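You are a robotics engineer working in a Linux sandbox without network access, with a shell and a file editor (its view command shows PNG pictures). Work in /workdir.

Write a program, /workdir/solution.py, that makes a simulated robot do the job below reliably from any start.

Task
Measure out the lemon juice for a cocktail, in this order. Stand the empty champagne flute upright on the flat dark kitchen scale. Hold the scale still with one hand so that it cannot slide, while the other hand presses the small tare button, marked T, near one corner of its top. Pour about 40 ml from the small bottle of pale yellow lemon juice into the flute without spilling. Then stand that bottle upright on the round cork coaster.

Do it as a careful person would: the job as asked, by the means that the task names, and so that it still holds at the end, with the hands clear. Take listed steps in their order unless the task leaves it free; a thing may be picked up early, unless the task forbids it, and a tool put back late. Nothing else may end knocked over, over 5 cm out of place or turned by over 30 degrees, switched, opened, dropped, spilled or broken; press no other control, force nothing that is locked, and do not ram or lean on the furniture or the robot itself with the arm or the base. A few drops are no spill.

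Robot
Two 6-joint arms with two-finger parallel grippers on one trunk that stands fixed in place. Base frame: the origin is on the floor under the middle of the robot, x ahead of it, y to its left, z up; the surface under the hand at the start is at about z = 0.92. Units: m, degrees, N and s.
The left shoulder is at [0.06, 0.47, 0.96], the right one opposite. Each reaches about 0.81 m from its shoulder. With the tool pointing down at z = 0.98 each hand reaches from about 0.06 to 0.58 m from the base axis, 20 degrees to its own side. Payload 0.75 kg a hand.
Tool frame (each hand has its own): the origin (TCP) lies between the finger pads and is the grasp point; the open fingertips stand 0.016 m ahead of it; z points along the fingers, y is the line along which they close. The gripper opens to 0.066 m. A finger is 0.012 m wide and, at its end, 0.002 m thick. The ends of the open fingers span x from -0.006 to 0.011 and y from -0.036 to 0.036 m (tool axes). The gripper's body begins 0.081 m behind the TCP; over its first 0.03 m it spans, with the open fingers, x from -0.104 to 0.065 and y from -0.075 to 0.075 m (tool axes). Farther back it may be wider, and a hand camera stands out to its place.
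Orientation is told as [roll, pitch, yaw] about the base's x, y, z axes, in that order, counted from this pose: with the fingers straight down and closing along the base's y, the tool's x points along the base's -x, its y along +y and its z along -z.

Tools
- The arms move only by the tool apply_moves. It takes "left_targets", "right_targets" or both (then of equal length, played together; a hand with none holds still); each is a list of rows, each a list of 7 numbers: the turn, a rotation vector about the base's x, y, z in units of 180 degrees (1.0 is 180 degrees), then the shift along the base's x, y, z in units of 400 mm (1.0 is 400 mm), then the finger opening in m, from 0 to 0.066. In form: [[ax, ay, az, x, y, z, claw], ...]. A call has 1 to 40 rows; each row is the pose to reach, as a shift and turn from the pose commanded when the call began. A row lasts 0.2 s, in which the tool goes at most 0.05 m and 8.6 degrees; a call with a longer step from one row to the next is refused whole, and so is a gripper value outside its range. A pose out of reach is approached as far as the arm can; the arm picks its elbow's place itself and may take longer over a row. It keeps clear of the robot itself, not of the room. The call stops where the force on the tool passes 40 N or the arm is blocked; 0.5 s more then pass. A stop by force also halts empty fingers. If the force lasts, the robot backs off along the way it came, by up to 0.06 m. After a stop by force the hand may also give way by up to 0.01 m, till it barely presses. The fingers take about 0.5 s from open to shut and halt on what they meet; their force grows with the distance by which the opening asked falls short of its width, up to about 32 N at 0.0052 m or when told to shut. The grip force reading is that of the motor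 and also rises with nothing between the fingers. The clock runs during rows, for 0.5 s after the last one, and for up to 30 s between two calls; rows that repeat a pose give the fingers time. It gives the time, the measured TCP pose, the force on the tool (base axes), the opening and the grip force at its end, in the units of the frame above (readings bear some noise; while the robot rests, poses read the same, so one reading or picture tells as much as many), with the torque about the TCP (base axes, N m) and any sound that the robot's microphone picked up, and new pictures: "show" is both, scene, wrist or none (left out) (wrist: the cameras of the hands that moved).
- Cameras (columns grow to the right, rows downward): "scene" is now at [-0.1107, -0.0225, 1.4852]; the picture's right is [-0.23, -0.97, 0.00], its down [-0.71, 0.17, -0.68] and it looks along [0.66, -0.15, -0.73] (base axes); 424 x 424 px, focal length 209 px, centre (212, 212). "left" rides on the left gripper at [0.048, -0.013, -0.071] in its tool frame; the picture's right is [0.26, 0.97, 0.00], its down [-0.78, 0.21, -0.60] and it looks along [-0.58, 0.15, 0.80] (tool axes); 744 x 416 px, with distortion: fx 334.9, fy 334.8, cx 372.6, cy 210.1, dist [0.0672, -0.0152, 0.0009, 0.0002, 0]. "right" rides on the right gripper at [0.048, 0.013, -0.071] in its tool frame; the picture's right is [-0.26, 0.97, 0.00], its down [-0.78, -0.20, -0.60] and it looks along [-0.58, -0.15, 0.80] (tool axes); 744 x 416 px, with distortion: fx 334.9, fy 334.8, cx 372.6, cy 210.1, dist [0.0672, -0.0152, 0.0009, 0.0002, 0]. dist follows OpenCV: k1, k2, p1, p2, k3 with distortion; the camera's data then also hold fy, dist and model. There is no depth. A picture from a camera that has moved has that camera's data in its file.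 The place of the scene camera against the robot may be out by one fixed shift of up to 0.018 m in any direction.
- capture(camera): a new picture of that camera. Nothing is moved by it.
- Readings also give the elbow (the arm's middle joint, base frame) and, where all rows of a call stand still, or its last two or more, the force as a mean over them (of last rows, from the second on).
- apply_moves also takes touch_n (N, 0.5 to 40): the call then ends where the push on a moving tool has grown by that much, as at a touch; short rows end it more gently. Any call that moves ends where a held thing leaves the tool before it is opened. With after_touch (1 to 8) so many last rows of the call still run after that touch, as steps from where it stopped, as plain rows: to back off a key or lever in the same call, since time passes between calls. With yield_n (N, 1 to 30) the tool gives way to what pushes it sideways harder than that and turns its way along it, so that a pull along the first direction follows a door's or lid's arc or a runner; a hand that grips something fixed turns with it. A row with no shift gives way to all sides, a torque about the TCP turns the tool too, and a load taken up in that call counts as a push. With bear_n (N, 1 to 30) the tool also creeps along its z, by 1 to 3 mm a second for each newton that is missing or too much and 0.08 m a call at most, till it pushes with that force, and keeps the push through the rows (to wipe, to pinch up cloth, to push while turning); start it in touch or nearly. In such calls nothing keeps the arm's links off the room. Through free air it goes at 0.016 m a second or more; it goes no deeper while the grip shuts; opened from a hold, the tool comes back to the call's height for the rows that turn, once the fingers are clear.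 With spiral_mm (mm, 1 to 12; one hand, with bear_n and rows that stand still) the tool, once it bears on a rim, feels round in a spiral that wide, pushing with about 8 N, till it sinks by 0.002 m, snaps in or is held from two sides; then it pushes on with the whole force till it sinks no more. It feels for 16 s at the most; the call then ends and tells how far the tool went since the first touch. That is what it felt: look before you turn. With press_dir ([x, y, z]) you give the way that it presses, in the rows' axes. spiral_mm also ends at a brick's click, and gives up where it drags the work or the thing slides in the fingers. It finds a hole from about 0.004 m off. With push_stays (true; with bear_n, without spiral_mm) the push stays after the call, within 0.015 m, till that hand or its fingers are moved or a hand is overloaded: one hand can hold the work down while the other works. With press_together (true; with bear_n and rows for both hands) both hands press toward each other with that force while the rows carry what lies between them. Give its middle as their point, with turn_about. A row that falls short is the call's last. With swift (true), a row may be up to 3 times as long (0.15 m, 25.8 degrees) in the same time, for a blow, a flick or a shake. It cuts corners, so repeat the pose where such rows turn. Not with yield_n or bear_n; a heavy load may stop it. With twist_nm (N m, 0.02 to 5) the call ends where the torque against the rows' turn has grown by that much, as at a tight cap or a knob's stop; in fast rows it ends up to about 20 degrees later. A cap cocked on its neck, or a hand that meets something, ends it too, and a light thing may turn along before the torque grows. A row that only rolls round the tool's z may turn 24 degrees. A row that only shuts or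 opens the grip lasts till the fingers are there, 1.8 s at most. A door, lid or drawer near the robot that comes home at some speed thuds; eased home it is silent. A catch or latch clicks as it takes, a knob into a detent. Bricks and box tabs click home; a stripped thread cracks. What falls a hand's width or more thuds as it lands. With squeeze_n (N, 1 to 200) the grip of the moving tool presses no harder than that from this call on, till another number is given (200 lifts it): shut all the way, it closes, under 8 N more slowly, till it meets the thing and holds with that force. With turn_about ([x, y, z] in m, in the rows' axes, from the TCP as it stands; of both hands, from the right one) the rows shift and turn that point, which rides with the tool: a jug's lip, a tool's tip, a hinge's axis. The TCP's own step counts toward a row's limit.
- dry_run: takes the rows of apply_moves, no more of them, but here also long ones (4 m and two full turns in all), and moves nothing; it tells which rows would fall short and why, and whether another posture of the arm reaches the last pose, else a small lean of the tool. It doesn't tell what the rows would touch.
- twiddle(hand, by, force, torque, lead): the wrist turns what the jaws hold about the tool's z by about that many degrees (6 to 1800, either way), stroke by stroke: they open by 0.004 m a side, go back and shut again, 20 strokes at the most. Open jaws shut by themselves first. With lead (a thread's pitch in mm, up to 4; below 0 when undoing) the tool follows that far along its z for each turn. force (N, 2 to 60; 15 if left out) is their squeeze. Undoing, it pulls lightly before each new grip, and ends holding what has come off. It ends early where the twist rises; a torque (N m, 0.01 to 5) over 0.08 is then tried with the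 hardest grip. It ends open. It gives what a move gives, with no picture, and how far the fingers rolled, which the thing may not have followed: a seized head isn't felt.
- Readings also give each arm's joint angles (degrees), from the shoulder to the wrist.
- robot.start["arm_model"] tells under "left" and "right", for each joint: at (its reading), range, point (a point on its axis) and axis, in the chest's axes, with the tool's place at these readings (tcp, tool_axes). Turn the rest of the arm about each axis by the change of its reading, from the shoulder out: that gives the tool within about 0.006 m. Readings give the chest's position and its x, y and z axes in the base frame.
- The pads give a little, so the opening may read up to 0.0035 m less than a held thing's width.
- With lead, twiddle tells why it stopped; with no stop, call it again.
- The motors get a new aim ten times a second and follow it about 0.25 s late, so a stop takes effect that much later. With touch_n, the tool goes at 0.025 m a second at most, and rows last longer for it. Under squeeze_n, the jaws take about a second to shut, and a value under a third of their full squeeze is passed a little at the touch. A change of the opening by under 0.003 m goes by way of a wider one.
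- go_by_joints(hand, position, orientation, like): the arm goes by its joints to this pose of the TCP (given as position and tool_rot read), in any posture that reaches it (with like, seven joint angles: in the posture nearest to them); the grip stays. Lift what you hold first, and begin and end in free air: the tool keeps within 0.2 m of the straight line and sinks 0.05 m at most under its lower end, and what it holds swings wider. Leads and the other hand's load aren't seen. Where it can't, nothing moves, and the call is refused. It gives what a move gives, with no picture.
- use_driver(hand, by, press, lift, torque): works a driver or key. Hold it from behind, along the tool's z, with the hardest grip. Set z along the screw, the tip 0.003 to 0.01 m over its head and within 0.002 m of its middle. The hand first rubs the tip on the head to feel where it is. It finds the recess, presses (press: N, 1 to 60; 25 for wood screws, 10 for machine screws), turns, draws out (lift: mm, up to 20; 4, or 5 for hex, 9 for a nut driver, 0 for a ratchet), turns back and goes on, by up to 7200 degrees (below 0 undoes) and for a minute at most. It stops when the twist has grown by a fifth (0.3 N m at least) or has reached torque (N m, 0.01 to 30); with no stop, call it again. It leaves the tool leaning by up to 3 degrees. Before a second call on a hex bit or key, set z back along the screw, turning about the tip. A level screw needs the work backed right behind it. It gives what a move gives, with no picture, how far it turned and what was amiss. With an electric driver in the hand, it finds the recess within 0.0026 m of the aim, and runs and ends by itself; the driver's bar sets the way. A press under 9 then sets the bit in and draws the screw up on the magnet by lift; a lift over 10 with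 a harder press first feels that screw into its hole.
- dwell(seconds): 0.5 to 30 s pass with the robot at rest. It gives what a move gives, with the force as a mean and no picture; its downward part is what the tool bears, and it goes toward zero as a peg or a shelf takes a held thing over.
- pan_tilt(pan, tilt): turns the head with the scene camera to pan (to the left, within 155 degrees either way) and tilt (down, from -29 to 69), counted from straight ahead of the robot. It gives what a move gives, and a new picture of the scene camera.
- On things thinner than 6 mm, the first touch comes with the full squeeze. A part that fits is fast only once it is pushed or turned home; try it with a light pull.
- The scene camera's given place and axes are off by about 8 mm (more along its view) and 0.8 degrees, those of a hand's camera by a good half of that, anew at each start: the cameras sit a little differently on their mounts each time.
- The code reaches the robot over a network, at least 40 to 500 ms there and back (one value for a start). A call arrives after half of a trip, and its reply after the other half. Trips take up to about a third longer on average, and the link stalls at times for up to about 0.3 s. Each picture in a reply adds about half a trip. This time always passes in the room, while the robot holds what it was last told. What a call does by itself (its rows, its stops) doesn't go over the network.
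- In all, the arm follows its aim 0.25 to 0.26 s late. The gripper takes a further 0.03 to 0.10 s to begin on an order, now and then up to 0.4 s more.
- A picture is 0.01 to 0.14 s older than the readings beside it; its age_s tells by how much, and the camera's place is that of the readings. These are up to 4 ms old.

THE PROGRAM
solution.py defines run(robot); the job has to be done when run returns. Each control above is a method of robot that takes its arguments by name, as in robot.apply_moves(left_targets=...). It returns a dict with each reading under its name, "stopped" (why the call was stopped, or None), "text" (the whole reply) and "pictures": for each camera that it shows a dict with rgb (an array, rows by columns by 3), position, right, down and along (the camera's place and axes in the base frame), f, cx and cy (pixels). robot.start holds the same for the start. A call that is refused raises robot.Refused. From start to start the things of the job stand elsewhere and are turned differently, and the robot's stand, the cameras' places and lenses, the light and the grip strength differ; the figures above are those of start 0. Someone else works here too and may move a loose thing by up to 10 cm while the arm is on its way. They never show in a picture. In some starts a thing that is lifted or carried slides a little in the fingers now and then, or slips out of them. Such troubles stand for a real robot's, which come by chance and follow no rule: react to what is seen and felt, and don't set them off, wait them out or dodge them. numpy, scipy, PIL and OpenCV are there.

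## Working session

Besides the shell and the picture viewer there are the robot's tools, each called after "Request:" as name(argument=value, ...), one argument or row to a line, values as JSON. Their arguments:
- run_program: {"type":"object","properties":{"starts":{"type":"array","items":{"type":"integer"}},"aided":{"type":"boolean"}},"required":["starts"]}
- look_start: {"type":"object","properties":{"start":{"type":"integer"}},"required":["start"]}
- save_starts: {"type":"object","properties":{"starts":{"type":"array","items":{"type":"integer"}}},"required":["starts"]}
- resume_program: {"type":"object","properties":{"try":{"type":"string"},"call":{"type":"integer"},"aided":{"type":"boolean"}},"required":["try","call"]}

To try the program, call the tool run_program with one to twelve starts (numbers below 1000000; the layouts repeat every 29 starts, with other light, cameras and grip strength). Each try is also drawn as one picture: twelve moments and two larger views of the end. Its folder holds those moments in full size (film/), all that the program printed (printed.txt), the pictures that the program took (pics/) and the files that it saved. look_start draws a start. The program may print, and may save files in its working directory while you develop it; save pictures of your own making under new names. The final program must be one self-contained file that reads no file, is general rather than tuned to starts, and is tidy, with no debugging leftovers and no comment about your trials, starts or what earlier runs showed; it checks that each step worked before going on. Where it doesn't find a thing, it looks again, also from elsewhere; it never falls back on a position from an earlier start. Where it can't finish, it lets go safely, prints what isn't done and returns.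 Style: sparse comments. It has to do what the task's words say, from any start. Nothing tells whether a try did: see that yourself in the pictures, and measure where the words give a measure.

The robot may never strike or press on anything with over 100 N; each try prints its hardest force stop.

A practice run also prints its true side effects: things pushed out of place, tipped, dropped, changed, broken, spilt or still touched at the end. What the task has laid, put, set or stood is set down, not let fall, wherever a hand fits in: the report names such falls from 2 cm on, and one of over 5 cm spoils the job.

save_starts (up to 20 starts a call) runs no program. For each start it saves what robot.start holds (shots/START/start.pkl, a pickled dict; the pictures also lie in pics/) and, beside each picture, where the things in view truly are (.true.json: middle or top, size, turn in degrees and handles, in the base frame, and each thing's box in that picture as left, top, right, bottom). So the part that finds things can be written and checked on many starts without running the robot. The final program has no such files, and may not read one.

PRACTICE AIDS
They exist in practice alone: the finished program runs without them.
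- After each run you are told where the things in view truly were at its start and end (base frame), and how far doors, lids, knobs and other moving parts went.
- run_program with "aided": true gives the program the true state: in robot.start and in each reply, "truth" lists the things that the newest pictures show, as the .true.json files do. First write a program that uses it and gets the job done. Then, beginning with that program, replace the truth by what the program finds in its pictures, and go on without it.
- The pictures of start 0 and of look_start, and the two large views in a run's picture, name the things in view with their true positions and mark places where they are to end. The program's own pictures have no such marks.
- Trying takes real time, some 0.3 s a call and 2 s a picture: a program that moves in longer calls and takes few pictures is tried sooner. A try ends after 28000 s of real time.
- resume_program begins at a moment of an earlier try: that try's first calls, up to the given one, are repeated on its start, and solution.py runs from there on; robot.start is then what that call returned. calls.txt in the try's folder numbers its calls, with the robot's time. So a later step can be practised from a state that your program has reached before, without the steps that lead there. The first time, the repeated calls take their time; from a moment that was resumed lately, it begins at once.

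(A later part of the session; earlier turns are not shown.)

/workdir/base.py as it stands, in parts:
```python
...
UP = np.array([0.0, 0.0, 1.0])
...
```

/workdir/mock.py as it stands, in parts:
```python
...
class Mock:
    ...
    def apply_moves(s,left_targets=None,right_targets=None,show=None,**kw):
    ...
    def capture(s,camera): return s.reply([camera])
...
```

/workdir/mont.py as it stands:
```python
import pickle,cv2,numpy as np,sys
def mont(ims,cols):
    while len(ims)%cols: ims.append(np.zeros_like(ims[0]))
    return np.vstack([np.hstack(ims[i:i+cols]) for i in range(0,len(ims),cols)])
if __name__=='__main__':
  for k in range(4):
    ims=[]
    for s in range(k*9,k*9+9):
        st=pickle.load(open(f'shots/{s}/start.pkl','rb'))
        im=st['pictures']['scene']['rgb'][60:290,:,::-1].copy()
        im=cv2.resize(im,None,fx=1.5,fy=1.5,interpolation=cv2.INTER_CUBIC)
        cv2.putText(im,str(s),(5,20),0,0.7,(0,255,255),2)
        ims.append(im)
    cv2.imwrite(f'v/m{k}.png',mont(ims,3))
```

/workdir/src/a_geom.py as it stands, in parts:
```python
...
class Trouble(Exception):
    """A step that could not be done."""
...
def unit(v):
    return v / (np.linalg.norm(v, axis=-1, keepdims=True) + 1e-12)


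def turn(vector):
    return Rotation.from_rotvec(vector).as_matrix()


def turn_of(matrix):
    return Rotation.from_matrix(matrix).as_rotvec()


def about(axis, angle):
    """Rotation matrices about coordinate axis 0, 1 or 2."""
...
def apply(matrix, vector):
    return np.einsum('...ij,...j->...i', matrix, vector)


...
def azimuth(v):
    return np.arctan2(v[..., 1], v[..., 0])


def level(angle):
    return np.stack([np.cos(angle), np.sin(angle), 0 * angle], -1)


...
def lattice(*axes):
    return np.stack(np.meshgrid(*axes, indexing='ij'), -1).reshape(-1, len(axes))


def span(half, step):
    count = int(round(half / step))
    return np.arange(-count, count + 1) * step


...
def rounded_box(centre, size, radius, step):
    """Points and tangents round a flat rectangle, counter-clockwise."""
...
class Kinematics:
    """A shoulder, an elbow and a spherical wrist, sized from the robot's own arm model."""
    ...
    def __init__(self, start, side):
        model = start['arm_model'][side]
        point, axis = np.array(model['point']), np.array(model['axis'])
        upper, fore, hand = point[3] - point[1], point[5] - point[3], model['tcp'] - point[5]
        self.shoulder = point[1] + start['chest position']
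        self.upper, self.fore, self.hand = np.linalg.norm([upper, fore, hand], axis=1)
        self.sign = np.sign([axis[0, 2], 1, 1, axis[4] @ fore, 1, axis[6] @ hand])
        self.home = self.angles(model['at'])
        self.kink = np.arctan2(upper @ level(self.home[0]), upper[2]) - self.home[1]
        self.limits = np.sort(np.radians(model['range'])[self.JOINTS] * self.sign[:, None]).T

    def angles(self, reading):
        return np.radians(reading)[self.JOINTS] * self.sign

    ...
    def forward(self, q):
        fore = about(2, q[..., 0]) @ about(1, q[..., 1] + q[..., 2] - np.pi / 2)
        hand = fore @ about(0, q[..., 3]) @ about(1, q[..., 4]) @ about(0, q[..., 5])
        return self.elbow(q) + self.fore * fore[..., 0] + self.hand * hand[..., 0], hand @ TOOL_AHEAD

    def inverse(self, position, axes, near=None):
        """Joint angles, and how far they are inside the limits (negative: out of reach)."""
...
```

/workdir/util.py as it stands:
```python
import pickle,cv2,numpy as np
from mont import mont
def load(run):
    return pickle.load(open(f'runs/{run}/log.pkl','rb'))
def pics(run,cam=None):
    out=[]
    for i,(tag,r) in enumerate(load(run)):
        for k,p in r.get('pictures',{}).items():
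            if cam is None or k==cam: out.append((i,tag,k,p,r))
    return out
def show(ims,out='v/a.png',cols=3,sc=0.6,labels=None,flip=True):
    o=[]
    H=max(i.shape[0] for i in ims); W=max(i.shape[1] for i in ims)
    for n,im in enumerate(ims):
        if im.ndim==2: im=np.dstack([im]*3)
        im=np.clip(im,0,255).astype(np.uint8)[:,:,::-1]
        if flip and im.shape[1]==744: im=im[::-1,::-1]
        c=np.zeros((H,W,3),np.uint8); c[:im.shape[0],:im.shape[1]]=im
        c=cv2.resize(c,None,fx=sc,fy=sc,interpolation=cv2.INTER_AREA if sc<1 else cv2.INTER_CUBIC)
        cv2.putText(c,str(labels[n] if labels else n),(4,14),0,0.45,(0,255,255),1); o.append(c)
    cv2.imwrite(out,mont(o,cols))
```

```bash
cd /workdir; cat > src/b_vision.py <<'E'


# ---------------------------------------------------------------- pictures

def sample(image, pixels):
    """Bilinear lookup; zero outside the picture."""
    flat = np.clip(pixels, -9, 9999).reshape(-1, 2).astype(np.float32)
    padded = np.vstack([flat, np.zeros((-len(flat) % 1024, 2), np.float32)]).reshape(-1, 1024, 2)
    out = cv2.remap(image, padded, None, cv2.INTER_LINEAR, borderMode=cv2.BORDER_CONSTANT)
    return out.reshape((-1,) + image.shape[2:])[:len(flat)].reshape(pixels.shape[:-1] + image.shape[2:])


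def blur(image, sigma):
    return cv2.GaussianBlur(image, (0, 0), sigma)


def slopes(image):
    return np.dstack([cv2.Sobel(image, cv2.CV_32F, 1, 0), cv2.Sobel(image, cv2.CV_32F, 0, 1)]) / 8


def doubled(v, floor=1e-6):
    """A direction with its angle doubled, so that both senses agree; weak vectors fade out."""
    x, y = v[..., 0], v[..., 1]
    return np.stack([x * x - y * y, 2 * x * y], -1) / (x * x + y * y + floor ** 2)[..., None]


def across(v):
    return unit(v[..., ::-1] * [1, -1])


class View:
    """A picture, with the camera's axes (columns) and place in the base frame."""

    def __init__(self, picture):
        self.rgb = picture['rgb']
        self.focal = np.array([picture['f'], picture.get('fy', picture['f'])])
        self.centre = np.array([picture['cx'], picture['cy']])
        self.lens = np.array(picture.get('dist', np.zeros(5)), float)
        self.axes = Rotation.from_matrix(np.array([picture[k] for k in ('right', 'down', 'along')]).T).as_matrix()
        self.place = np.array(picture['position'], float)
        self.clear = np.ones(self.rgb.shape[:2], np.float32)

    @cached_property
    def grey(self):
        return self.rgb.astype(np.float32).mean(2)

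    @cached_property
    def gradient(self):
        return slopes(blur(np.log(self.grey + 15), 0.8))

    @cached_property
    def lines(self):
        """Direction of thin, sharp lines, as glass shows them."""
        light = np.log(self.grey + 25)
        return doubled(slopes(blur(light, 0.6) - blur(light, 2.5)), 0.025).astype(np.float32)

    @cached_property
    def pale(self):
        """How much a pixel looks like lit juice or cork, 0 to 1."""
        red, green, blue = np.moveaxis(self.rgb.astype(np.float32), 2, 0)
        bright = np.minimum(red, green)
        warm = np.clip((bright - blue) / 20, 0, 1)
        return np.maximum(np.clip((bright - 70) / 50, 0, 1) * warm, 0.85 * np.clip((bright - 190) / 40, 0, 1))

    def pixels(self, local):
        k1, k2, p1, p2 = self.lens[:4]
        depth = np.maximum(local[..., 2], 1e-4)
        x, y = local[..., 0] / depth, local[..., 1] / depth
        r2 = np.minimum(x * x + y * y, 2.5)
        gain = 1 + k1 * r2 + k2 * r2 * r2
        return np.stack([x * gain + 2 * p1 * x * y + p2 * (r2 + 2 * x * x),
                         y * gain + 2 * p2 * x * y + p1 * (r2 + 2 * y * y)], -1) * self.focal + self.centre

    def project(self, points):
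        return self.pixels((points - self.place) @ self.axes)

    def sees(self, points):
        return sample(self.clear, self.project(points)) > 0.99


def snap(project, x, points, tangents, respond, spread, reaches):
    """Moves the pose x until the model's edges lie on the picture's.

    Returns the pose, each point's support from 0 to 1, and the information that the edges gave.
    """
    for reach in reaches:
        at = project(x, points)
        normal = across(project(x, points + 1e-4 * tangents) - at)
        offsets = span(reach, 0.25)
        strength = respond(at[:, None] + offsets[:, None] * normal[:, None], normal[:, None])
        best = (strength * np.exp(-0.5 * (offsets / reach) ** 2)).argmax(1)
        target = at + offsets[best, None] * normal
        trust = np.clip(strength[np.arange(len(best)), best], 0, 1)
        for _ in range(4):
            miss, *moved = [((project(x + step, points) - target) * normal).sum(1)
                            for step in np.vstack([0 * x, 1e-5 * np.eye(len(x))])]
            jacobian = (np.array(moved) - miss) / 1e-5
            weighted = jacobian * trust / (1 + (4 * miss / reach) ** 2)
            information = weighted @ jacobian.T
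            x = x - np.linalg.solve(information + np.diag(spread ** -2.0), weighted @ miss + x / spread ** 2)
    return x, trust * (abs(miss) < 1), information


# ---------------------------------------------------------------- the fingers

# Corners of one shut finger in the tool frame, and the straight edges between them.
FINGER = np.array([[8.1, 0, 17.2], [-1.8, 0, 17.0], [-23.5, 5.8, -43.5], [18.5, 6.1, -38.5], [1.8, 1.7, -0.5],
                   [-14.4, 6.1, -46.5], [10.1, 6.5, -44.5], [8.0, 1.8, 17.2], [19.3, 25.8, -38.5]]) / 1000
FINGER_EDGES = [(0, 1), (1, 2), (0, 3), (4, 5), (4, 6), (7, 8)]


def finger_corners(width):
    return [(FINGER + [0, width / 2, 0]) * [1, side, 1] for side in (-1, 1)]


def fit_mount(views, axes, place):
    """Turn and shift of a hand camera on its mount, from the open fingers' edges in several pictures."""
    edges = [(corners[a], corners[b], 6 if b == 1 else 18) for corners in finger_corners(OPEN) for a, b in FINGER_EDGES]
    points = np.vstack([a + np.linspace(0.12, 0.9, n)[:, None] * (b - a) for a, b, n in edges])
    tangents = np.vstack([[unit(b - a)] * n for a, b, n in edges])
    lasting = np.mean([doubled(v.gradient, 0.02) for v in views], 0).astype(np.float32)
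    contrast = np.median([np.linalg.norm(v.gradient, axis=2) for v in views], 0).astype(np.float32)
    pixels = views[0].pixels
    shifts = lattice(*[span(0.018, 0.0012)] * 3)
    normal = doubled(across(pixels((points + 1e-4 * tangents - place) @ axes) - pixels((points - place) @ axes)))[::3]
    found = sample(blur(lasting, 3), pixels((points[::3] - place - shifts[:, None]) @ axes))
    x = np.r_[0, 0, 0, shifts[(found * normal).sum((1, 2)).argmax()]]

    def respond(at, normal):
        return sample(contrast, at) / 0.03 * np.clip((sample(lasting, at) * doubled(normal)).sum(-1), 0, 1)

    x, support, information = snap(lambda x, p: pixels((p - place - x[3:]) @ turn(x[:3]) @ axes), x, points, tangents,
                                   respond, np.array([0.004] * 3 + [0.01] * 3), (8, 6, 4, 3, 2))
    return x, information * (support.mean() > 0.3)


def finger_mask(view, axes, place, width):
    mask = np.ones(view.rgb.shape[:2], np.uint8)
    for corners in finger_corners(width):
        inner, far, tip, outer = view.pixels((corners[[1, 2, 7, 8]] - place) @ axes)
        wedge = [inner, tip, outer, tip + 8 * (outer - tip), inner + 8 * (far - inner), far]
        cv2.fillPoly(mask, [np.round(wedge).astype(np.int32)], 0)
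    return cv2.erode(mask, np.ones((11, 11), np.uint8)).astype(np.float32)


# ---------------------------------------------------------------- the scale

# The scale's own frame: on its top, x to the reader's right, y away from the reader.
DISPLAY, DISPLAY_SIZE = np.array([0, -0.0855, 0]), (0.061, 0.0248)
BUTTON = np.array([0.055, -0.086, 0.002])
HOLD_SPOT = np.array([-0.058, -0.088, 0])
PAN = np.array([0, 0.018, 0])
SCALE_SIZE = (0.169, 0.219)


class Scale:
    def __init__(self, origin, axes, quality=0.0, information=None):
        self.origin, self.axes, self.quality, self.information = origin, axes, quality, information
        self.yaw = azimuth(axes[:, 0])

    def at(self, local):
        return self.origin + local @ self.axes.T

    def flat(self):
        return Scale(np.r_[self.origin[:2], SCALE_TOP], about(2, self.yaw), self.quality)


def scale_edges(step, badge=False):
    """Points and tangents of the top's outline and of its bright patches, and which are the latter."""
    parts = [rounded_box(0, SCALE_SIZE, 0.018, step), rounded_box(DISPLAY, DISPLAY_SIZE, 0.0005, step / 2)]
    if badge:
        parts.append(rounded_box([0, 0.0915, 0], (0.044, 0.01), 0.002, step))
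    points, tangents = (np.vstack(column) for column in zip(*parts))
    return points, tangents, np.arange(len(points)) >= len(parts[0][0])


def search_scale(view, centre, half, yaws, keep=3, step=0.003):
    """The best matches of the scale's top in the picture, laid flat onto the counter."""
    reach = int(0.145 / step)
    xs, ys = (centre[i] + span(half[i] + reach * step, step) for i in (0, 1))
    at = view.project(np.dstack([*np.meshgrid(xs, ys), np.full((len(ys), len(xs)), SCALE_TOP)]))
    seen = cv2.erode(sample(view.clear, at), np.ones((5, 5))) > 0.99
    g = slopes(blur(sample(np.log(blur(view.grey, 0.6) + 15), at), 0.7)) * seen[..., None]
    features = np.dstack([g / np.sqrt((g * g).sum(2, keepdims=True) + 0.12 ** 2), doubled(g, 0.04)]).astype(np.float32)
    points, tangents, bright = scale_edges(step, badge=True)
    matches = []
    for yaw in yaws:
        axes = about(2, yaw)
        outward = across((tangents @ axes.T)[:, :2])
        cells = np.round((points @ axes.T)[:, :2] / step).astype(int) + reach
        pattern = np.zeros((2 * reach + 1, 2 * reach + 1, 4), np.float32)
        np.add.at(pattern, (cells[:, 1], cells[:, 0]), np.c_[-0.7 * outward * bright[:, None], doubled(outward) * ~bright[:, None]])
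        score = cv2.matchTemplate(features, blur(pattern, 0.8), cv2.TM_CCORR) / len(points)
        row, column = np.unravel_index(score.argmax(), score.shape)
        matches.append(Scale(np.array([xs[column + reach], ys[row + reach], SCALE_TOP]), axes, float(score.max())))
    return sorted(matches, key=lambda match: -match.quality)[:keep]


def fit_scale(view, guess, loose=False):
    """The scale's pose from its edges; loose while the camera's own pose is still uncertain."""
    points, tangents, bright = scale_edges(0.004)
    spread = np.array([0.06, 0.06, 0.1, 0.03, 0.03, 0.015] if loose else [0.003, 0.003, 0.1, 0.03, 0.03, 0.001])

    def respond(at, normal):
        g = sample(view.gradient, at)
        rise = (g * normal).sum(-1)
        strength = np.where(bright[:, None], rise, abs(rise)) - abs((g * across(normal)).sum(-1))
        return strength / 0.06 * (sample(view.clear, at).min(1, keepdims=True) > 0.99)

    x, support, information = snap(lambda x, p: view.project(guess.at(p @ turn(x[:3]).T + x[3:])), np.zeros(6),
                                   points, tangents, respond, spread, (7, 5, 3, 2, 2))
    quality = 0.6 * support[~bright].mean() + 0.4 * support[bright].mean()
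    return Scale(guess.at(x[3:]), guess.axes @ turn(x[:3]), quality, information)


def find_scale(view, guess, shift, twist, loose=False):
    yaws = guess.yaw + span(twist, 1.5 * DEG)
    guesses = search_scale(view, guess.origin, (shift, shift), yaws) + [guess]
    return max((fit_scale(view, g, loose) for g in guesses), key=lambda scale: scale.quality)


# ---------------------------------------------------------------- round things

class Round:
    """A body of revolution; the profile gives (height, radius) in mm."""

    def __init__(self, profile):
        self.heights, self.radii = np.array(profile, float).T / 1000
        self.height, self.radius = self.heights[-1], self.radii.max()

    def radius_at(self, height):
        return np.interp(height, self.heights, self.radii)

    def outline(self, eye, count, grow=0.0):
        """Curves seen from eyes (n, 3) in the body's frame: both sides, the rim's far and near arcs, the foot's near arc."""
        h = np.linspace(0.03, 0.98, count) * self.height
        r, lean = self.radius_at(h) + grow, (self.radius_at(h + 0.002) - self.radius_at(h - 0.002)) / 0.004
        toward = azimuth(eye)[:, None]
        graze = np.arccos(np.clip((r - lean * (h - eye[:, 2:])) / gap(eye, [0, 0])[:, None], -0.95, 0.95))
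        arc = np.linspace(-1.2, 1.2, max(count // 3, 5))
        sides = [r[:, None] * level(toward + side * graze) + h[:, None] * UP for side in (-1, 1)]
        rims = [(self.radii[-1] + grow) * level(toward + arc + side) + (self.height + grow / 2) * UP for side in (np.pi, 0)]
        return sides + rims + [(self.radii[0] + grow) * level(toward + arc) - grow / 2 * UP]

    def traces(self, view, feet, axes, count, grow=0.0):
        eye = apply(np.swapaxes(axes, -1, -2), view.place - feet)
        into = np.swapaxes(axes, -1, -2) @ view.axes
        return [view.pixels((curve - eye[:, None]) @ into) for curve in self.outline(eye, count, grow)]

    def line_score(self, view, feet, axes=np.eye(3), count=36, soft=1.3):
        """Sum of the agreement between the outline and the picture's lines, and the share of the outline in view."""
        lines = np.dstack([blur(view.lines, soft) * view.clear[..., None], view.clear])
        sums, seen = [], []
        for trace in self.traces(view, feet, axes, count):
            found = sample(lines, trace)
            sums.append(-(found[..., :2] * doubled(np.gradient(trace, axis=1))).sum((1, 2)))
            seen.append(found[..., 2].sum(1))
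        sides = 0.5 * (sums[0] + sums[1]) + np.minimum(sums[0], sums[1])
        total = 2 * count + 3 * max(count // 3, 5)
        return (sides + sum(sums[2:])) / total, sum(seen) / total

    def pale_score(self, view, feet, margin):
        """How much paler it is just inside the outline than just outside, and the share of the outline in view."""
        image = np.dstack([view.pale, view.clear])
        inside, outside = (sample(image, np.concatenate([t for i, t in enumerate(self.traces(view, feet, np.eye(3), 6, grow)) if i != 3], 1))
                           for grow in (-margin, margin))
        seen = inside[..., 1] * outside[..., 1]
        return ((inside[..., 0] - outside[..., 0]) * seen).mean(1), seen.mean(1)


FLUTE = Round([(0, 17.5), (7, 21.5), (25, 25.2), (45, 26.3), (80, 25.3), (143, 21.5)])
BOTTLE = Round([(0, 28), (3, 30.2), (64, 30.2), (70, 28.5), (83, 19), (93, 10), (113, 9.8), (115, 13), (118, 13)])
JUICE = Round([(0, 27), (5, 29.3), (58, 29.3)])
COASTER = Round([(0, 50), (6, 50)])
E
cat > src/c_arm.py <<'E'


# ---------------------------------------------------------------- an arm

def hand_balls(width, side):
    """Balls (x, y, z, radius) in the tool frame that cover the hand; the first four are the finger ends."""
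    finger = [(0.003, 0.002, 0.009, 0.008), (0.001, 0.007, -0.012, 0.012), (0, 0.015, -0.035, 0.02), (0, 0.018, -0.062, 0.025)]
    fingers = [(x, sign * (y + width / 2), z, r) for x, y, z, r in finger for sign in (-1, 1)]
    body = [(0, -0.052, -0.095, 0.03), (0, 0, -0.1, 0.035), (0, 0.052, -0.095, 0.03), (-0.05, 0, -0.11, 0.027),
            (-0.083, 0, -0.1, 0.031), (0.048, -0.013 * side, -0.088, 0.021), (0, 0, -0.15, 0.038), (0, 0, -0.2, 0.04)]
    return np.array(fingers + body)


class Arm:
    """One arm. Angles and poses are true ones: the readings corrected by the calibration."""
    PLAY = np.array([0.15, 0.8, 0.38, 0.12, 0.22, 0.12]) * DEG
    MOST_SAG = np.array([0.6, 2.0, 2.0, 0.8, 1.5, 0.8]) * DEG

    def __init__(self, robot, name):
        self.robot, self.name, self.side = robot, name, 1 if name == 'left' else -1
        self.kin = Kinematics(robot.start, name)
        self.offset, self.mount = np.zeros(6), np.zeros(6)
        self.grip = OPEN
        self.note(robot.start)
        position, axes = self.read_pose
        picture = View(robot.start['pictures'][name])
        self.given_camera = axes.T @ picture.axes, axes.T @ (picture.place - position)
        self.aim = self.read.copy()
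        self.sag = np.array([0, -0.4, -0.5, 0, 0.2, 0]) * DEG

    def note(self, reply):
        self.read = self.kin.angles(reply[self.name + '_joint angles'])
        self.read_pose = (np.array(reply[self.name + '_position']),
                          Rotation.from_euler('xyz', reply[self.name + '_tool_rot'], degrees=True).as_matrix() @ TOOL_DOWN)
        self.width = reply[self.name + '_width']

    @property
    def q(self):
        return self.read + self.offset

    @property
    def pose(self):
        return self.corrected(self.read, self.read_pose, self.offset)

    def corrected(self, read, read_pose, offset):
        positions, axes = self.kin.forward(np.array([read, read + offset]))
        return read_pose[0] + positions[1] - positions[0], axes[1] @ axes[0].T @ read_pose[1]

    def camera(self, mount=None):
        """The camera's axes and place in the tool frame."""
        mount = self.mount if mount is None else mount
        return turn(mount[:3]) @ self.given_camera[0], self.given_camera[1] + mount[3:]

    def view(self, picture=None):
        view = View(picture or self.robot.capture(camera=self.name)['pictures'][self.name])
        view.taken = self.read, self.read_pose, self.width
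        return self.locate(view)

    def locate(self, view):
        view.tool = position, axes = self.corrected(*view.taken[:2], self.offset)
        camera_axes, camera_place = self.camera()
        view.axes, view.place = axes @ camera_axes, position + axes @ camera_place
        view.clear = finger_mask(view, camera_axes, camera_place, view.taken[2])
        return view

    def balls(self, q=None, width=None):
        """Centres (..., n, 3) and radii of balls that cover the hand and the forearm."""
        q = self.q if q is None else q
        hand = hand_balls(self.grip if width is None else width, self.side)
        position, axes = self.kin.forward(q)
        centres = position[..., None, :] + hand[:, :3] @ np.swapaxes(axes, -1, -2)
        wrist, elbow = centres[..., -1:, :], self.kin.elbow(q)[..., None, :]
        forearm = wrist + np.linspace(0.17, 1, 6)[:, None] * (elbow - wrist)
        return np.concatenate([centres, forearm], -2), np.r_[hand[:, 3], [0.037] * 6]

    def solve(self, positions, axes):
        """A joint path through these poses, from the present posture on; None if one is out of reach."""
        path = [self.q]
        for position, frame in zip(positions, axes):
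            q, margin = self.kin.inverse(position, frame, path[-1])
            if margin < 0:
                return None
            path.append(q)
        return np.array(path[1:])

    def straight(self, position, axes=None):
        here, frame = self.pose
        twist = np.zeros(3) if axes is None else turn_of(axes @ frame.T)
        count = int(max(np.linalg.norm(position - here) / 0.01, np.linalg.norm(twist) / (3 * DEG))) + 1
        shares = np.arange(1, count + 1)[:, None] / count
        path = self.solve(here + shares * (position - here), turn(shares * twist) @ frame)
        if path is None:
            raise Trouble(f'the {self.name} arm cannot reach far enough')
        return path

    def follow(self, path, speed=0.03, hold=1, free=True, show=None):
        """Runs through a joint path at so many metres a row, leading each joint by its friction."""
        path = np.vstack([self.q, np.reshape(path, (-1, 6))])
        count = int(np.linalg.norm(np.diff(path, axis=0), axis=1).max() / (0.5 * DEG)) + 4
        knots = np.arange(len(path))
        path = np.stack([np.interp(np.linspace(0, knots[-1], knots[-1] * count + 1), knots, joint) for joint in path.T], 1)
        lead = np.clip((self.aim - self.read - self.sag) / self.PLAY, -1, 1)
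        aims = [self.aim]
        for before, q in zip(path, path[1:]):
            lead = np.clip(lead + (q - before) / (0.05 * DEG), -1, 1)
            aims.append(q - self.offset + self.sag + self.PLAY * lead)
        reply = self.send(np.array(aims), speed, hold, show)
        if free:
            lag = self.aim - self.read - self.PLAY * lead
            self.sag = np.where(abs(lead) > 0.99, np.clip(lag, -self.MOST_SAG, self.MOST_SAG), self.sag)
        return reply

    def send(self, aims, speed, hold, show=None, **options):
        positions, axes = self.kin.forward(aims)
        shift = np.linalg.norm(np.diff(positions, axis=0), axis=1)
        twist = np.linalg.norm(turn_of(axes[1:] @ np.swapaxes(axes[:-1], 1, 2)), axis=1)
        effort = np.maximum.reduce([shift, 0.26 * twist, 0.2 * abs(np.diff(aims, axis=0)).max(1)])
        length = np.r_[0, np.cumsum(effort + 1e-9)]
        count = int(1.2 * length[-1] / speed) + 1
        time = np.arange(count + 1) / count
        marks = length[-1] * (time - 0.2 * np.sin(2 * np.pi * time) / (2 * np.pi))
        stops = np.stack([np.interp(marks, length, joint) for joint in aims.T], 1)
        stops = np.vstack([stops, np.repeat(aims[-1:], hold, 0)])
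        for first in range(0, len(stops) - 1, 40):
            positions, axes = self.kin.forward(stops[first:first + 41])
            rows = np.c_[turn_of(axes[1:] @ axes[0].T) / np.pi, (positions[1:] - positions[0]) / 0.4]
            if show and first + 41 >= len(stops):
                options['show'] = show
            reply = self.robot.apply_moves(**{self.name + '_targets': [[*row, self.grip] for row in rows.tolist()]}, **options)
            self.note(reply)
            if reply['stopped']:
                self.aim = self.read + self.sag
                raise Trouble(f"the {self.name} arm was stopped: {reply['stopped']}")
        self.aim = aims[-1].copy()
        return reply

    def move(self, position, axes=None, speed=0.015, within=None, **options):
        """Goes straight to a pose and, if asked, corrects what friction left."""
        axes = self.pose[1] if axes is None else axes
        self.follow(self.straight(position, axes), speed, **options)
        for _ in range(4 if within else 0):
            if np.linalg.norm(self.pose[0] - position) < within:
                break
            self.follow(self.straight(position, axes), 0.02, hold=2)

    def fingers(self, width, rows=3, **options):
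        self.grip = width
        self.send(np.array([self.aim, self.aim]), 1.0, rows, **options)


def calibrate(sightings, mounts, guess):
    """Joint offsets and camera mounts of the arms, from views of the scale; returns its pose and the views' misfits."""
    arms = list(mounts)
    spread = np.r_[np.tile([0.015, 0.015, 0.015, 0.03, 0.04, 0.07] + [0.007] * 3 + [0.006] * 3, len(arms)), 0.03, 0.03, 0.1]
    noise = np.diag(np.array([0.003] * 3 + [0.0008] * 3) ** 2)
    terms = []
    for arm, view, seen in sightings:
        covariance = np.linalg.inv(seen.information + np.eye(6)) + noise
        terms.append((arm, view, view.axes.T @ seen.axes, view.axes.T @ (seen.origin - view.place),
                      np.linalg.cholesky(np.linalg.inv(covariance)).T))
    roots = {arm: np.linalg.cholesky(information + 1e-6 * np.eye(6)).T / 2 for arm, (_, information) in mounts.items()}

    def unpack(x):
        own = {arm: np.split(x[12 * i:12 * i + 12], 2) for i, arm in enumerate(arms)}
        return own, Scale(guess.origin + [x[-3], x[-2], 0], about(2, guess.yaw + x[-1]))

    def misfits(x):
        own, scale = unpack(x)
        out = []
        for arm, view, axes_seen, origin_seen, weight in terms:
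            position, axes = arm.corrected(*view.taken[:2], own[arm][0])
            camera_axes, camera_place = arm.camera(own[arm][1])
            origin = position + axes @ (camera_place + camera_axes @ origin_seen)
            out.append(weight @ np.r_[turn_of(scale.axes.T @ axes @ camera_axes @ axes_seen), (origin - scale.origin) @ scale.axes])
        return np.array(out)

    def residuals(x, trust):
        own = unpack(x)[0]
        return np.concatenate([(misfits(x) * trust[:, None]).ravel(), x / spread]
                              + [roots[arm] @ (own[arm][1] - mounts[arm][0]) for arm in arms])

    x, trust = np.zeros(len(spread)), np.ones(len(terms))
    for _ in range(5):
        x = least_squares(residuals, x, x_scale=spread, args=(trust,), max_nfev=3).x
        misfit = np.linalg.norm(misfits(x), axis=1)
        trust = 1 / np.sqrt(1 + (misfit / 4) ** 2)
    own, scale = unpack(x)
    for arm in arms:
        arm.offset, arm.mount = own[arm]
    return scale, misfit
E
cat > t12.py <<'E'
for f in 'a_geom b_vision c_arm'.split(): exec(open(f'src/{f}.py').read())
from util import *
import time
np.set_printoptions(suppress=True,linewidth=220,precision=2)
class Rb: pass
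for run in ('005_start4','005_start12','005_start7'):
    L=load(run); rb=Rb(); rb.start=L[0][1]; arms={s:Arm(rb,s) for s in('left','right')}
    tr=[x for x in rb.start['truth'] if x['name']=='kitchen scale'][0]
    t0=time.time(); sv=View(rb.start['pictures']['scene']); g=search_scale(sv,(.48,0),(.25,.35),np.arange(0,360,4)*DEG)[0]; print(g.origin*1000,g.yaw/DEG,g.quality,tr['centre'],tr['yaw'],time.time()-t0)
    g=fit_scale(sv,g).flat(); print(g.origin*1000,g.yaw/DEG,g.quality)
    for sub in (0,1):
      V={a:[] for a in arms.values()}
      for i,t,k,p,r in pics(run):
        if k!='scene' and i>0 and r[k+'_width']>.06: arms[k].note(r); arms[k].offset=np.zeros(6); arms[k].mount=np.zeros(6); V[arms[k]].append(arms[k].view(p))
      V={a:v[sub::3] for a,v in V.items()}
      mounts={a:fit_mount(v,*a.camera()) for a,v in V.items()}
      for a in V: a.mount=mounts[a][0]; print(a.name,a.mount*1000)
      S=[(a,a.locate(v),find_scale(v,g,.06,9*DEG,True)) for a in V for v in V[a]]; print('q',np.array([s[2].quality for s in S]))
      sc,mis=calibrate(S,mounts,g); print(sc.origin*1000,sc.yaw/DEG,mis,time.time()-t0)
      S=[(a,a.locate(v),fit_scale(v,sc,True)) for a,v,_ in S]; print('q',np.array([s[2].quality for s in S]))
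      sc,mis=calibrate(S,mounts,sc); print(sc.origin*1000,sc.yaw/DEG,mis)
      for a in V: print('   ',a.name,a.offset/DEG,a.mount*1000)
E
time timeout 500 python3 t12.py
```

```text
[459.  15. 938.] -72.00000000000001 0.6013942956924438 [0.466, 0.031, 0.929] -73.0 1.7027122974395752
[456.68  14.5  938.  ] -73.08152872505804 0.9193686896518559
left [-0.94  1.06 -0.51  0.26  4.58 -3.7 ]
right [-3.64 -3.6   6.47 -5.28 -1.6  10.57]
q [0.86 0.81 0.87 0.83 0.87 0.93 0.92 0.89 0.98 0.94 0.96 0.95 0.76 0.83]
[461.94  28.57 938.  ] -73.40183574131878 [4.09 2.99 1.56 2.11 3.6  0.99 1.48 3.3  1.31 2.73 1.38 3.04 1.81 1.77] 9.565078258514404
q [0.86 0.81 0.88 0.83 0.87 0.93 0.93 0.86 0.98 0.93 0.96 0.95 0.76 0.82]
[461.95  28.45 938.  ] -73.4119421843079 [4.1  3.   1.59 2.13 3.67 1.06 1.58 3.19 1.3  2.72 1.37 2.95 2.01 1.72]
    left [-0.35 -0.17  0.12 -0.41 -0.06  5.88] [-0.16 -1.48  0.31  0.39  4.7  -3.52]
    right [-0.02  0.38 -0.69 -0.75  2.84 -1.38] [-4.85 -6.24  4.97 -5.15 -1.77 10.66]
left [-0.83  0.09 -0.78  0.3   4.56 -3.63]
right [-3.86 -3.58  5.7  -5.26 -1.67 10.51]
q [0.84 0.88 0.82 0.88 0.7  0.98 0.7  0.97 0.92 0.96 0.86 0.9  0.95]
[461.48  27.62 938.  ] -73.46311386446605 [1.88 2.93 2.71 1.48 1.01 1.92 1.91 1.98 2.17 1.54 5.31 2.29 3.05] 21.25310492515564
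q [0.85 0.88 0.82 0.88 0.7  0.98 0.69 0.95 0.92 0.95 0.87 0.9  0.95]
[461.54  27.64 938.  ] -73.45806911465816 [1.88 2.96 2.67 1.52 0.99 1.96 1.82 1.98 2.16 1.45 5.24 2.3  2.92]
    left [-0.27 -0.13 -0.02 -0.62  0.1   6.08] [-1.8  -1.26 -1.03  0.36  4.49 -3.53]
    right [-0.13  0.19 -0.34 -0.57  2.73 -1.45] [-3.38 -6.6   5.4  -5.14 -1.67 10.68]
[471.  54. 938.] -87.99999999999999 0.6167758703231812 [0.501, 0.05, 0.929] -90.0 1.5664303302764893
[471.93  54.44 938.  ] -89.26146975316566 0.9459634742466523
left [ 0.79  0.26 -4.97 -2.93  1.76 -1.25]
right [-6.31 10.15 -1.68  0.4   1.77 -0.13]
q [0.83 0.94 0.92 0.89 0.76 0.95 0.93 0.86 0.93 0.9  0.87 0.93 0.81 0.69]
[508.34  51.81 938.  ] -89.93102854459501 [2.45 1.26 1.72 1.55 1.06 1.78 2.3  2.4  3.39 2.16 4.5  1.15 1.9  2.38] 7.878232002258301
q [0.83 0.94 0.92 0.89 0.75 0.95 0.94 0.87 0.93 0.9  0.87 0.92 0.8  0.69]
[508.45  51.8  938.  ] -89.93374859034819 [2.43 1.3  1.76 1.56 1.04 1.82 2.49 2.38 3.33 2.14 4.26 1.15 2.08 2.42]
    left [-0.4  -0.02  0.04  1.33 -2.28  1.66] [ 0.62 -0.58 -4.57 -2.89  1.79 -1.15]
    right [ 0.53  0.49 -0.49 -0.97 -2.05  0.5 ] [-2.86 10.49  0.56  0.29  2.11  0.1 ]
left [ 0.14  0.47 -5.38 -2.94  1.69 -1.17]
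right [-6.2  10.16 -1.29  0.41  1.8  -0.13]
q [0.94 0.9  0.92 0.92 0.97 0.99 0.95 0.84 0.9  0.91 0.83 0.98 0.92]
[507.81  51.9  938.  ] -90.16972663629944 [2.13 1.18 2.66 2.02 1.2  1.42 2.37 1.85 1.31 4.59 3.24 1.95 2.1 ] 16.172842741012573
q [0.94 0.9  0.92 0.92 0.96 0.99 0.95 0.84 0.89 0.91 0.82 0.98 0.91]
[507.93  51.86 938.  ] -90.17619641520967 [2.18 1.22 2.66 2.19 1.14 1.5  2.38 1.8  1.34 4.67 3.18 1.92 2.23]
    left [-0.34 -0.15  0.19  1.16 -2.37  1.83] [-1.56  0.11 -5.73 -2.94  1.58 -1.1 ]
    right [ 0.69  0.38 -0.44 -1.15 -2.04  0.76] [-6.52  9.29 -1.51  0.44  1.76 -0.03]
[477.  51. 938.] -55.999999999999986 0.5457857251167297 [0.459, 0.066, 0.929] -57.0 1.9225530624389648
[473.72  49.34 938.  ] -57.200614278222574 0.832164625641175
left [-1.79 -0.09 -5.12  6.68 -2.36 -4.45]
right [ 5.52 -0.21 -5.15  2.73  2.59 -3.89]
q [0.81 0.58 0.78 0.94 0.91 0.8  0.89 0.81 0.94 0.89 0.84 0.9  0.87 0.77 0.87]
[454.66  65.78 938.  ] -56.669765594898784 [1.71 2.36 2.74 3.24 3.   2.36 1.52 4.93 1.9  1.01 1.56 2.27 3.63 1.44 2.47] 9.539642333984375
q [0.81 0.57 0.78 0.94 0.91 0.79 0.89 0.8  0.94 0.88 0.85 0.9  0.87 0.77 0.87]
[454.6   65.78 938.  ] -56.66788637225443 [1.78 2.31 2.72 3.22 3.05 2.38 1.53 5.03 1.91 1.   1.57 2.25 3.57 1.43 2.45]
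    left [-0.12  0.19 -0.41  0.15  1.57 -1.66] [-3.09 -0.67 -5.77  6.68 -2.49 -4.39]
    right [ 0.04  0.02  0.14 -0.34  1.15  0.93] [ 8.32 -1.81 -3.05  2.73  2.9  -3.65]
left [-1.75 -0.23 -5.25  6.68 -2.38 -4.41]
right [ 4.97 -0.88 -5.36  2.8   2.53 -3.94]
q [0.81 0.86 0.89 0.62 0.92 0.82 0.82 0.87 0.78 0.93 0.84 0.81 0.81]
[454.65  67.94 938.  ] -56.52328619448064 [ 1.94  1.98  2.63  2.51  2.06  2.95 15.96  3.42  1.82  5.05  4.74  2.11  2.91] 19.2172532081604
q [0.81 0.87 0.89 0.62 0.91 0.82 0.91 0.87 0.76 0.93 0.84 0.81 0.81]
[454.8   67.51 938.  ] -56.526267293388806 [1.82 2.13 2.83 2.84 1.99 2.71 0.89 3.42 1.81 4.96 4.71 2.22 2.81]
    left [ 0.05  0.1  -0.2   0.05  1.51 -1.64] [-5.26 -1.66 -7.05  6.69 -2.71 -4.23]
    right [ 0.34  0.46 -0.27 -0.5   1.03  1.02] [ 6.87 -4.83 -3.91  2.94  2.74 -3.59]
real	1m6.854s
user	1m4.450s
sys	0m2.513s
```

```bash
cd /workdir && ls -la . src runs && wc -l src/*.py && cat src/a_geom.py
```

```text
.:
total 2680
drwxr-xr-x  8 agent agent    4096 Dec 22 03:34 .
drwxr-xr-x 22 root  root     4096 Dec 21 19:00 ..
-rw-r--r--  1 agent agent    4602 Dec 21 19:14 base.py
-rw-r--r--  1 agent agent  114616 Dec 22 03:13 cal.pkl
-rw-r--r--  1 agent agent     404 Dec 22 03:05 dog.py
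-rw-r--r--  1 agent agent     909 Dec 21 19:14 err0.py
-rw-r--r--  1 agent agent    1225 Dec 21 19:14 ex1.py
-rw-r--r--  1 agent agent    1492 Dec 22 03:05 ex2.py
-rw-r--r--  1 agent agent    2781 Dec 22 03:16 ex3.py
-rw-r--r--  1 agent agent 2478622 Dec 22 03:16 log.pkl
-rw-r--r--  1 agent agent     615 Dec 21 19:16 mm.py
-rw-r--r--  1 agent agent    1978 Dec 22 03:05 mock.py
-rw-r--r--  1 agent agent     603 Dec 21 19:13 mont.py
drwxr-xr-x  2 agent agent    4096 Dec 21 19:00 pics
drwxr-xr-x 10 agent agent    4096 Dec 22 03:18 runs
drwxr-xr-x 42 agent agent    4096 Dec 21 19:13 shots
-rw-r--r--  1 agent agent    7787 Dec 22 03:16 solution.py
drwxr-xr-x  2 agent agent    4096 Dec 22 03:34 src
drwxr-xr-x  3 agent agent    4096 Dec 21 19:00 start0
-rw-r--r--  1 agent agent     434 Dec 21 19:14 t1.py
-rw-r--r--  1 agent agent    2875 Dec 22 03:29 t10.py
-rw-r--r--  1 agent agent    1089 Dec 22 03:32 t11.py
-rw-r--r--  1 agent agent    1562 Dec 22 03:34 t12.py
-rw-r--r--  1 agent agent     188 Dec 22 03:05 t2.py
-rw-r--r--  1 agent agent    2008 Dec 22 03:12 t3.py
-rw-r--r--  1 agent agent     985 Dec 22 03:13 t4.py
-rw-r--r--  1 agent agent    1541 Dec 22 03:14 t5.py
-rw-r--r--  1 agent agent     575 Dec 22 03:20 t6.py
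-rw-r--r--  1 agent agent     919 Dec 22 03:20 t7.py
-rw-r--r--  1 agent agent     450 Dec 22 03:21 t8.py
-rw-r--r--  1 agent agent    3938 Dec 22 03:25 t9.py
-rw-r--r--  1 agent agent     781 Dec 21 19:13 tab.py
-rw-r--r--  1 agent agent     957 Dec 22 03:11 util.py
drwxr-xr-x  2 agent agent    4096 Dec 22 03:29 v
-rw-r--r--  1 agent agent    1792 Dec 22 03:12 vis0.py
-rw-r--r--  1 agent agent    3130 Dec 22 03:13 vis1.py

runs:
total 40
drwxr-xr-x 10 agent agent 4096 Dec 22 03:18 .
drwxr-xr-x  8 agent agent 4096 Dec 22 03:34 ..
drwxr-xr-x  4 agent agent 4096 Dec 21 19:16 003_start0
drwxr-xr-x  4 agent agent 4096 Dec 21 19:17 004_start12
drwxr-xr-x  4 agent agent 4096 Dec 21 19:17 004_start4
drwxr-xr-x  4 agent agent 4096 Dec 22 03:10 005_start12
drwxr-xr-x  4 agent agent 4096 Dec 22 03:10 005_start4
drwxr-xr-x  4 agent agent 4096 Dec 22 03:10 005_start7
drwxr-xr-x  4 agent agent 4096 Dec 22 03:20 006_start3
drwxr-xr-x  4 agent agent 4096 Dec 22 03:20 006_start8

src:
total 44
drwxr-xr-x 2 agent agent  4096 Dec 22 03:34 .
drwxr-xr-x 8 agent agent  4096 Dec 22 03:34 ..
-rw-r--r-- 1 agent agent  5585 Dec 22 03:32 a_geom.py
-rw-r--r-- 1 agent agent 13799 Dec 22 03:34 b_vision.py
-rw-r--r-- 1 agent agent  9816 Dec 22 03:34 c_arm.py
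  144 src/a_geom.py
  274 src/b_vision.py
  190 src/c_arm.py
  608 total
"""Stands a flute on a kitchen scale, tares it, pours 40 ml of lemon juice and parks the bottle."""
from functools import cached_property
from itertools import product

import cv2
import numpy as np
from scipy.optimize import least_squares
from scipy.spatial.transform import Rotation

TABLE = 0.92
SCALE_TOP = TABLE + 0.018
UP = np.array([0.0, 0.0, 1.0])
DEG = np.pi / 180
OPEN = 0.066


class Trouble(Exception):
    """A step that could not be done."""


# ---------------------------------------------------------------- geometry

def unit(v):
    return v / (np.linalg.norm(v, axis=-1, keepdims=True) + 1e-12)


def turn(vector):
    return Rotation.from_rotvec(vector).as_matrix()


def turn_of(matrix):
    return Rotation.from_matrix(matrix).as_rotvec()


def about(axis, angle):
    """Rotation matrices about coordinate axis 0, 1 or 2."""
    angle = np.asarray(angle, float)
    i, j = (axis + 1) % 3, (axis + 2) % 3
    out = np.zeros(angle.shape + (3, 3))
    out[..., axis, axis] = 1
    out[..., i, i] = out[..., j, j] = np.cos(angle)
    out[..., j, i] = np.sin(angle)
    out[..., i, j] = -np.sin(angle)
    return out


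def apply(matrix, vector):
    return np.einsum('...ij,...j->...i', matrix, vector)


def wrap(angle):
    return (angle + np.pi) % (2 * np.pi) - np.pi


def azimuth(v):
    return np.arctan2(v[..., 1], v[..., 0])


def level(angle):
    return np.stack([np.cos(angle), np.sin(angle), 0 * angle], -1)


def gap(a, b):
    """Horizontal distance."""
    return np.linalg.norm(np.asarray(a)[..., :2] - np.asarray(b)[..., :2], axis=-1)


def lattice(*axes):
    return np.stack(np.meshgrid(*axes, indexing='ij'), -1).reshape(-1, len(axes))


def span(half, step):
    count = int(round(half / step))
    return np.arange(-count, count + 1) * step


TOOL_AHEAD = about(1, np.pi / 2)
TOOL_DOWN = about(1, np.pi)


def attitude(heading, dip, roll=0.0):
    """Tool axes for fingers that point along heading, dipped below the horizontal."""
    return about(2, heading) @ about(1, dip) @ about(0, roll) @ TOOL_AHEAD


def rounded_box(centre, size, radius, step):
    """Points and tangents round a flat rectangle, counter-clockwise."""
    points, tangents = [], []
    for side in range(4):
        out, along = level(side * np.pi / 2), level((side + 1) * np.pi / 2)
        depth, half = size[side % 2] / 2, size[1 - side % 2] / 2 - radius
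        for s in span(half - step / 2, step):
            points.append(out * depth + along * s)
            tangents.append(along)
        for a in np.arange(step / radius / 2, np.pi / 2, step / radius):
            points.append(out * (depth - radius + radius * np.cos(a)) + along * (half + radius * np.sin(a)))
            tangents.append(along * np.cos(a) - out * np.sin(a))
    return np.array(points) + centre, np.array(tangents)


class Kinematics:
    """A shoulder, an elbow and a spherical wrist, sized from the robot's own arm model."""
    JOINTS = [0, 1, 3, 4, 5, 6]

    def __init__(self, start, side):
        model = start['arm_model'][side]
        point, axis = np.array(model['point']), np.array(model['axis'])
        upper, fore, hand = point[3] - point[1], point[5] - point[3], model['tcp'] - point[5]
        self.shoulder = point[1] + start['chest position']
        self.upper, self.fore, self.hand = np.linalg.norm([upper, fore, hand], axis=1)
        self.sign = np.sign([axis[0, 2], 1, 1, axis[4] @ fore, 1, axis[6] @ hand])
        self.home = self.angles(model['at'])
        self.kink = np.arctan2(upper @ level(self.home[0]), upper[2]) - self.home[1]
        self.limits = np.sort(np.radians(model['range'])[self.JOINTS] * self.sign[:, None]).T

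    def angles(self, reading):
        return np.radians(reading)[self.JOINTS] * self.sign

    def elbow(self, q):
        lean = q[..., 1] + self.kink
        return self.shoulder + self.upper * (np.sin(lean)[..., None] * level(q[..., 0]) + np.cos(lean)[..., None] * UP)

    def forward(self, q):
        fore = about(2, q[..., 0]) @ about(1, q[..., 1] + q[..., 2] - np.pi / 2)
        hand = fore @ about(0, q[..., 3]) @ about(1, q[..., 4]) @ about(0, q[..., 5])
        return self.elbow(q) + self.fore * fore[..., 0] + self.hand * hand[..., 0], hand @ TOOL_AHEAD

    def inverse(self, position, axes, near=None):
        """Joint angles, and how far they are inside the limits (negative: out of reach)."""
        wrist = position - self.hand * axes[..., 2] - self.shoulder
        reach = np.linalg.norm(wrist, axis=-1)
        slope = np.arcsin(wrist[..., 2] / reach)
        at_shoulder = np.arccos(np.clip((self.upper ** 2 + reach ** 2 - self.fore ** 2) / (2 * self.upper * reach), -1, 1))
        at_wrist = np.arccos(np.clip((self.fore ** 2 + reach ** 2 - self.upper ** 2) / (2 * self.fore * reach), -1, 1))
        swing, lift, droop = azimuth(wrist), np.pi / 2 - slope - at_shoulder - self.kink, at_wrist - slope
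        m = np.swapaxes(about(2, swing) @ about(1, droop), -1, -2) @ axes @ TOOL_AHEAD.T
        q = np.stack([swing, lift, droop + np.pi / 2 - lift, np.arctan2(m[..., 1, 0], -m[..., 2, 0]),
                      np.arccos(np.clip(m[..., 0, 0], -1, 1)), np.arctan2(m[..., 0, 1], m[..., 0, 2])], -1)
        flipped = q.copy()
        flipped[..., 3:] = wrap(q[..., 3:] * [1, -1, 1] + [np.pi, 0, np.pi])
        roll = 0 if near is None else near[..., 3]
        q = np.where((abs(flipped[..., 3] - roll) < abs(q[..., 3] - roll))[..., None], flipped, q)
        margin = np.minimum(q - self.limits[0], self.limits[1] - q).min(-1)
        return q, np.minimum(margin, (self.upper + self.fore - reach) * 15)
```

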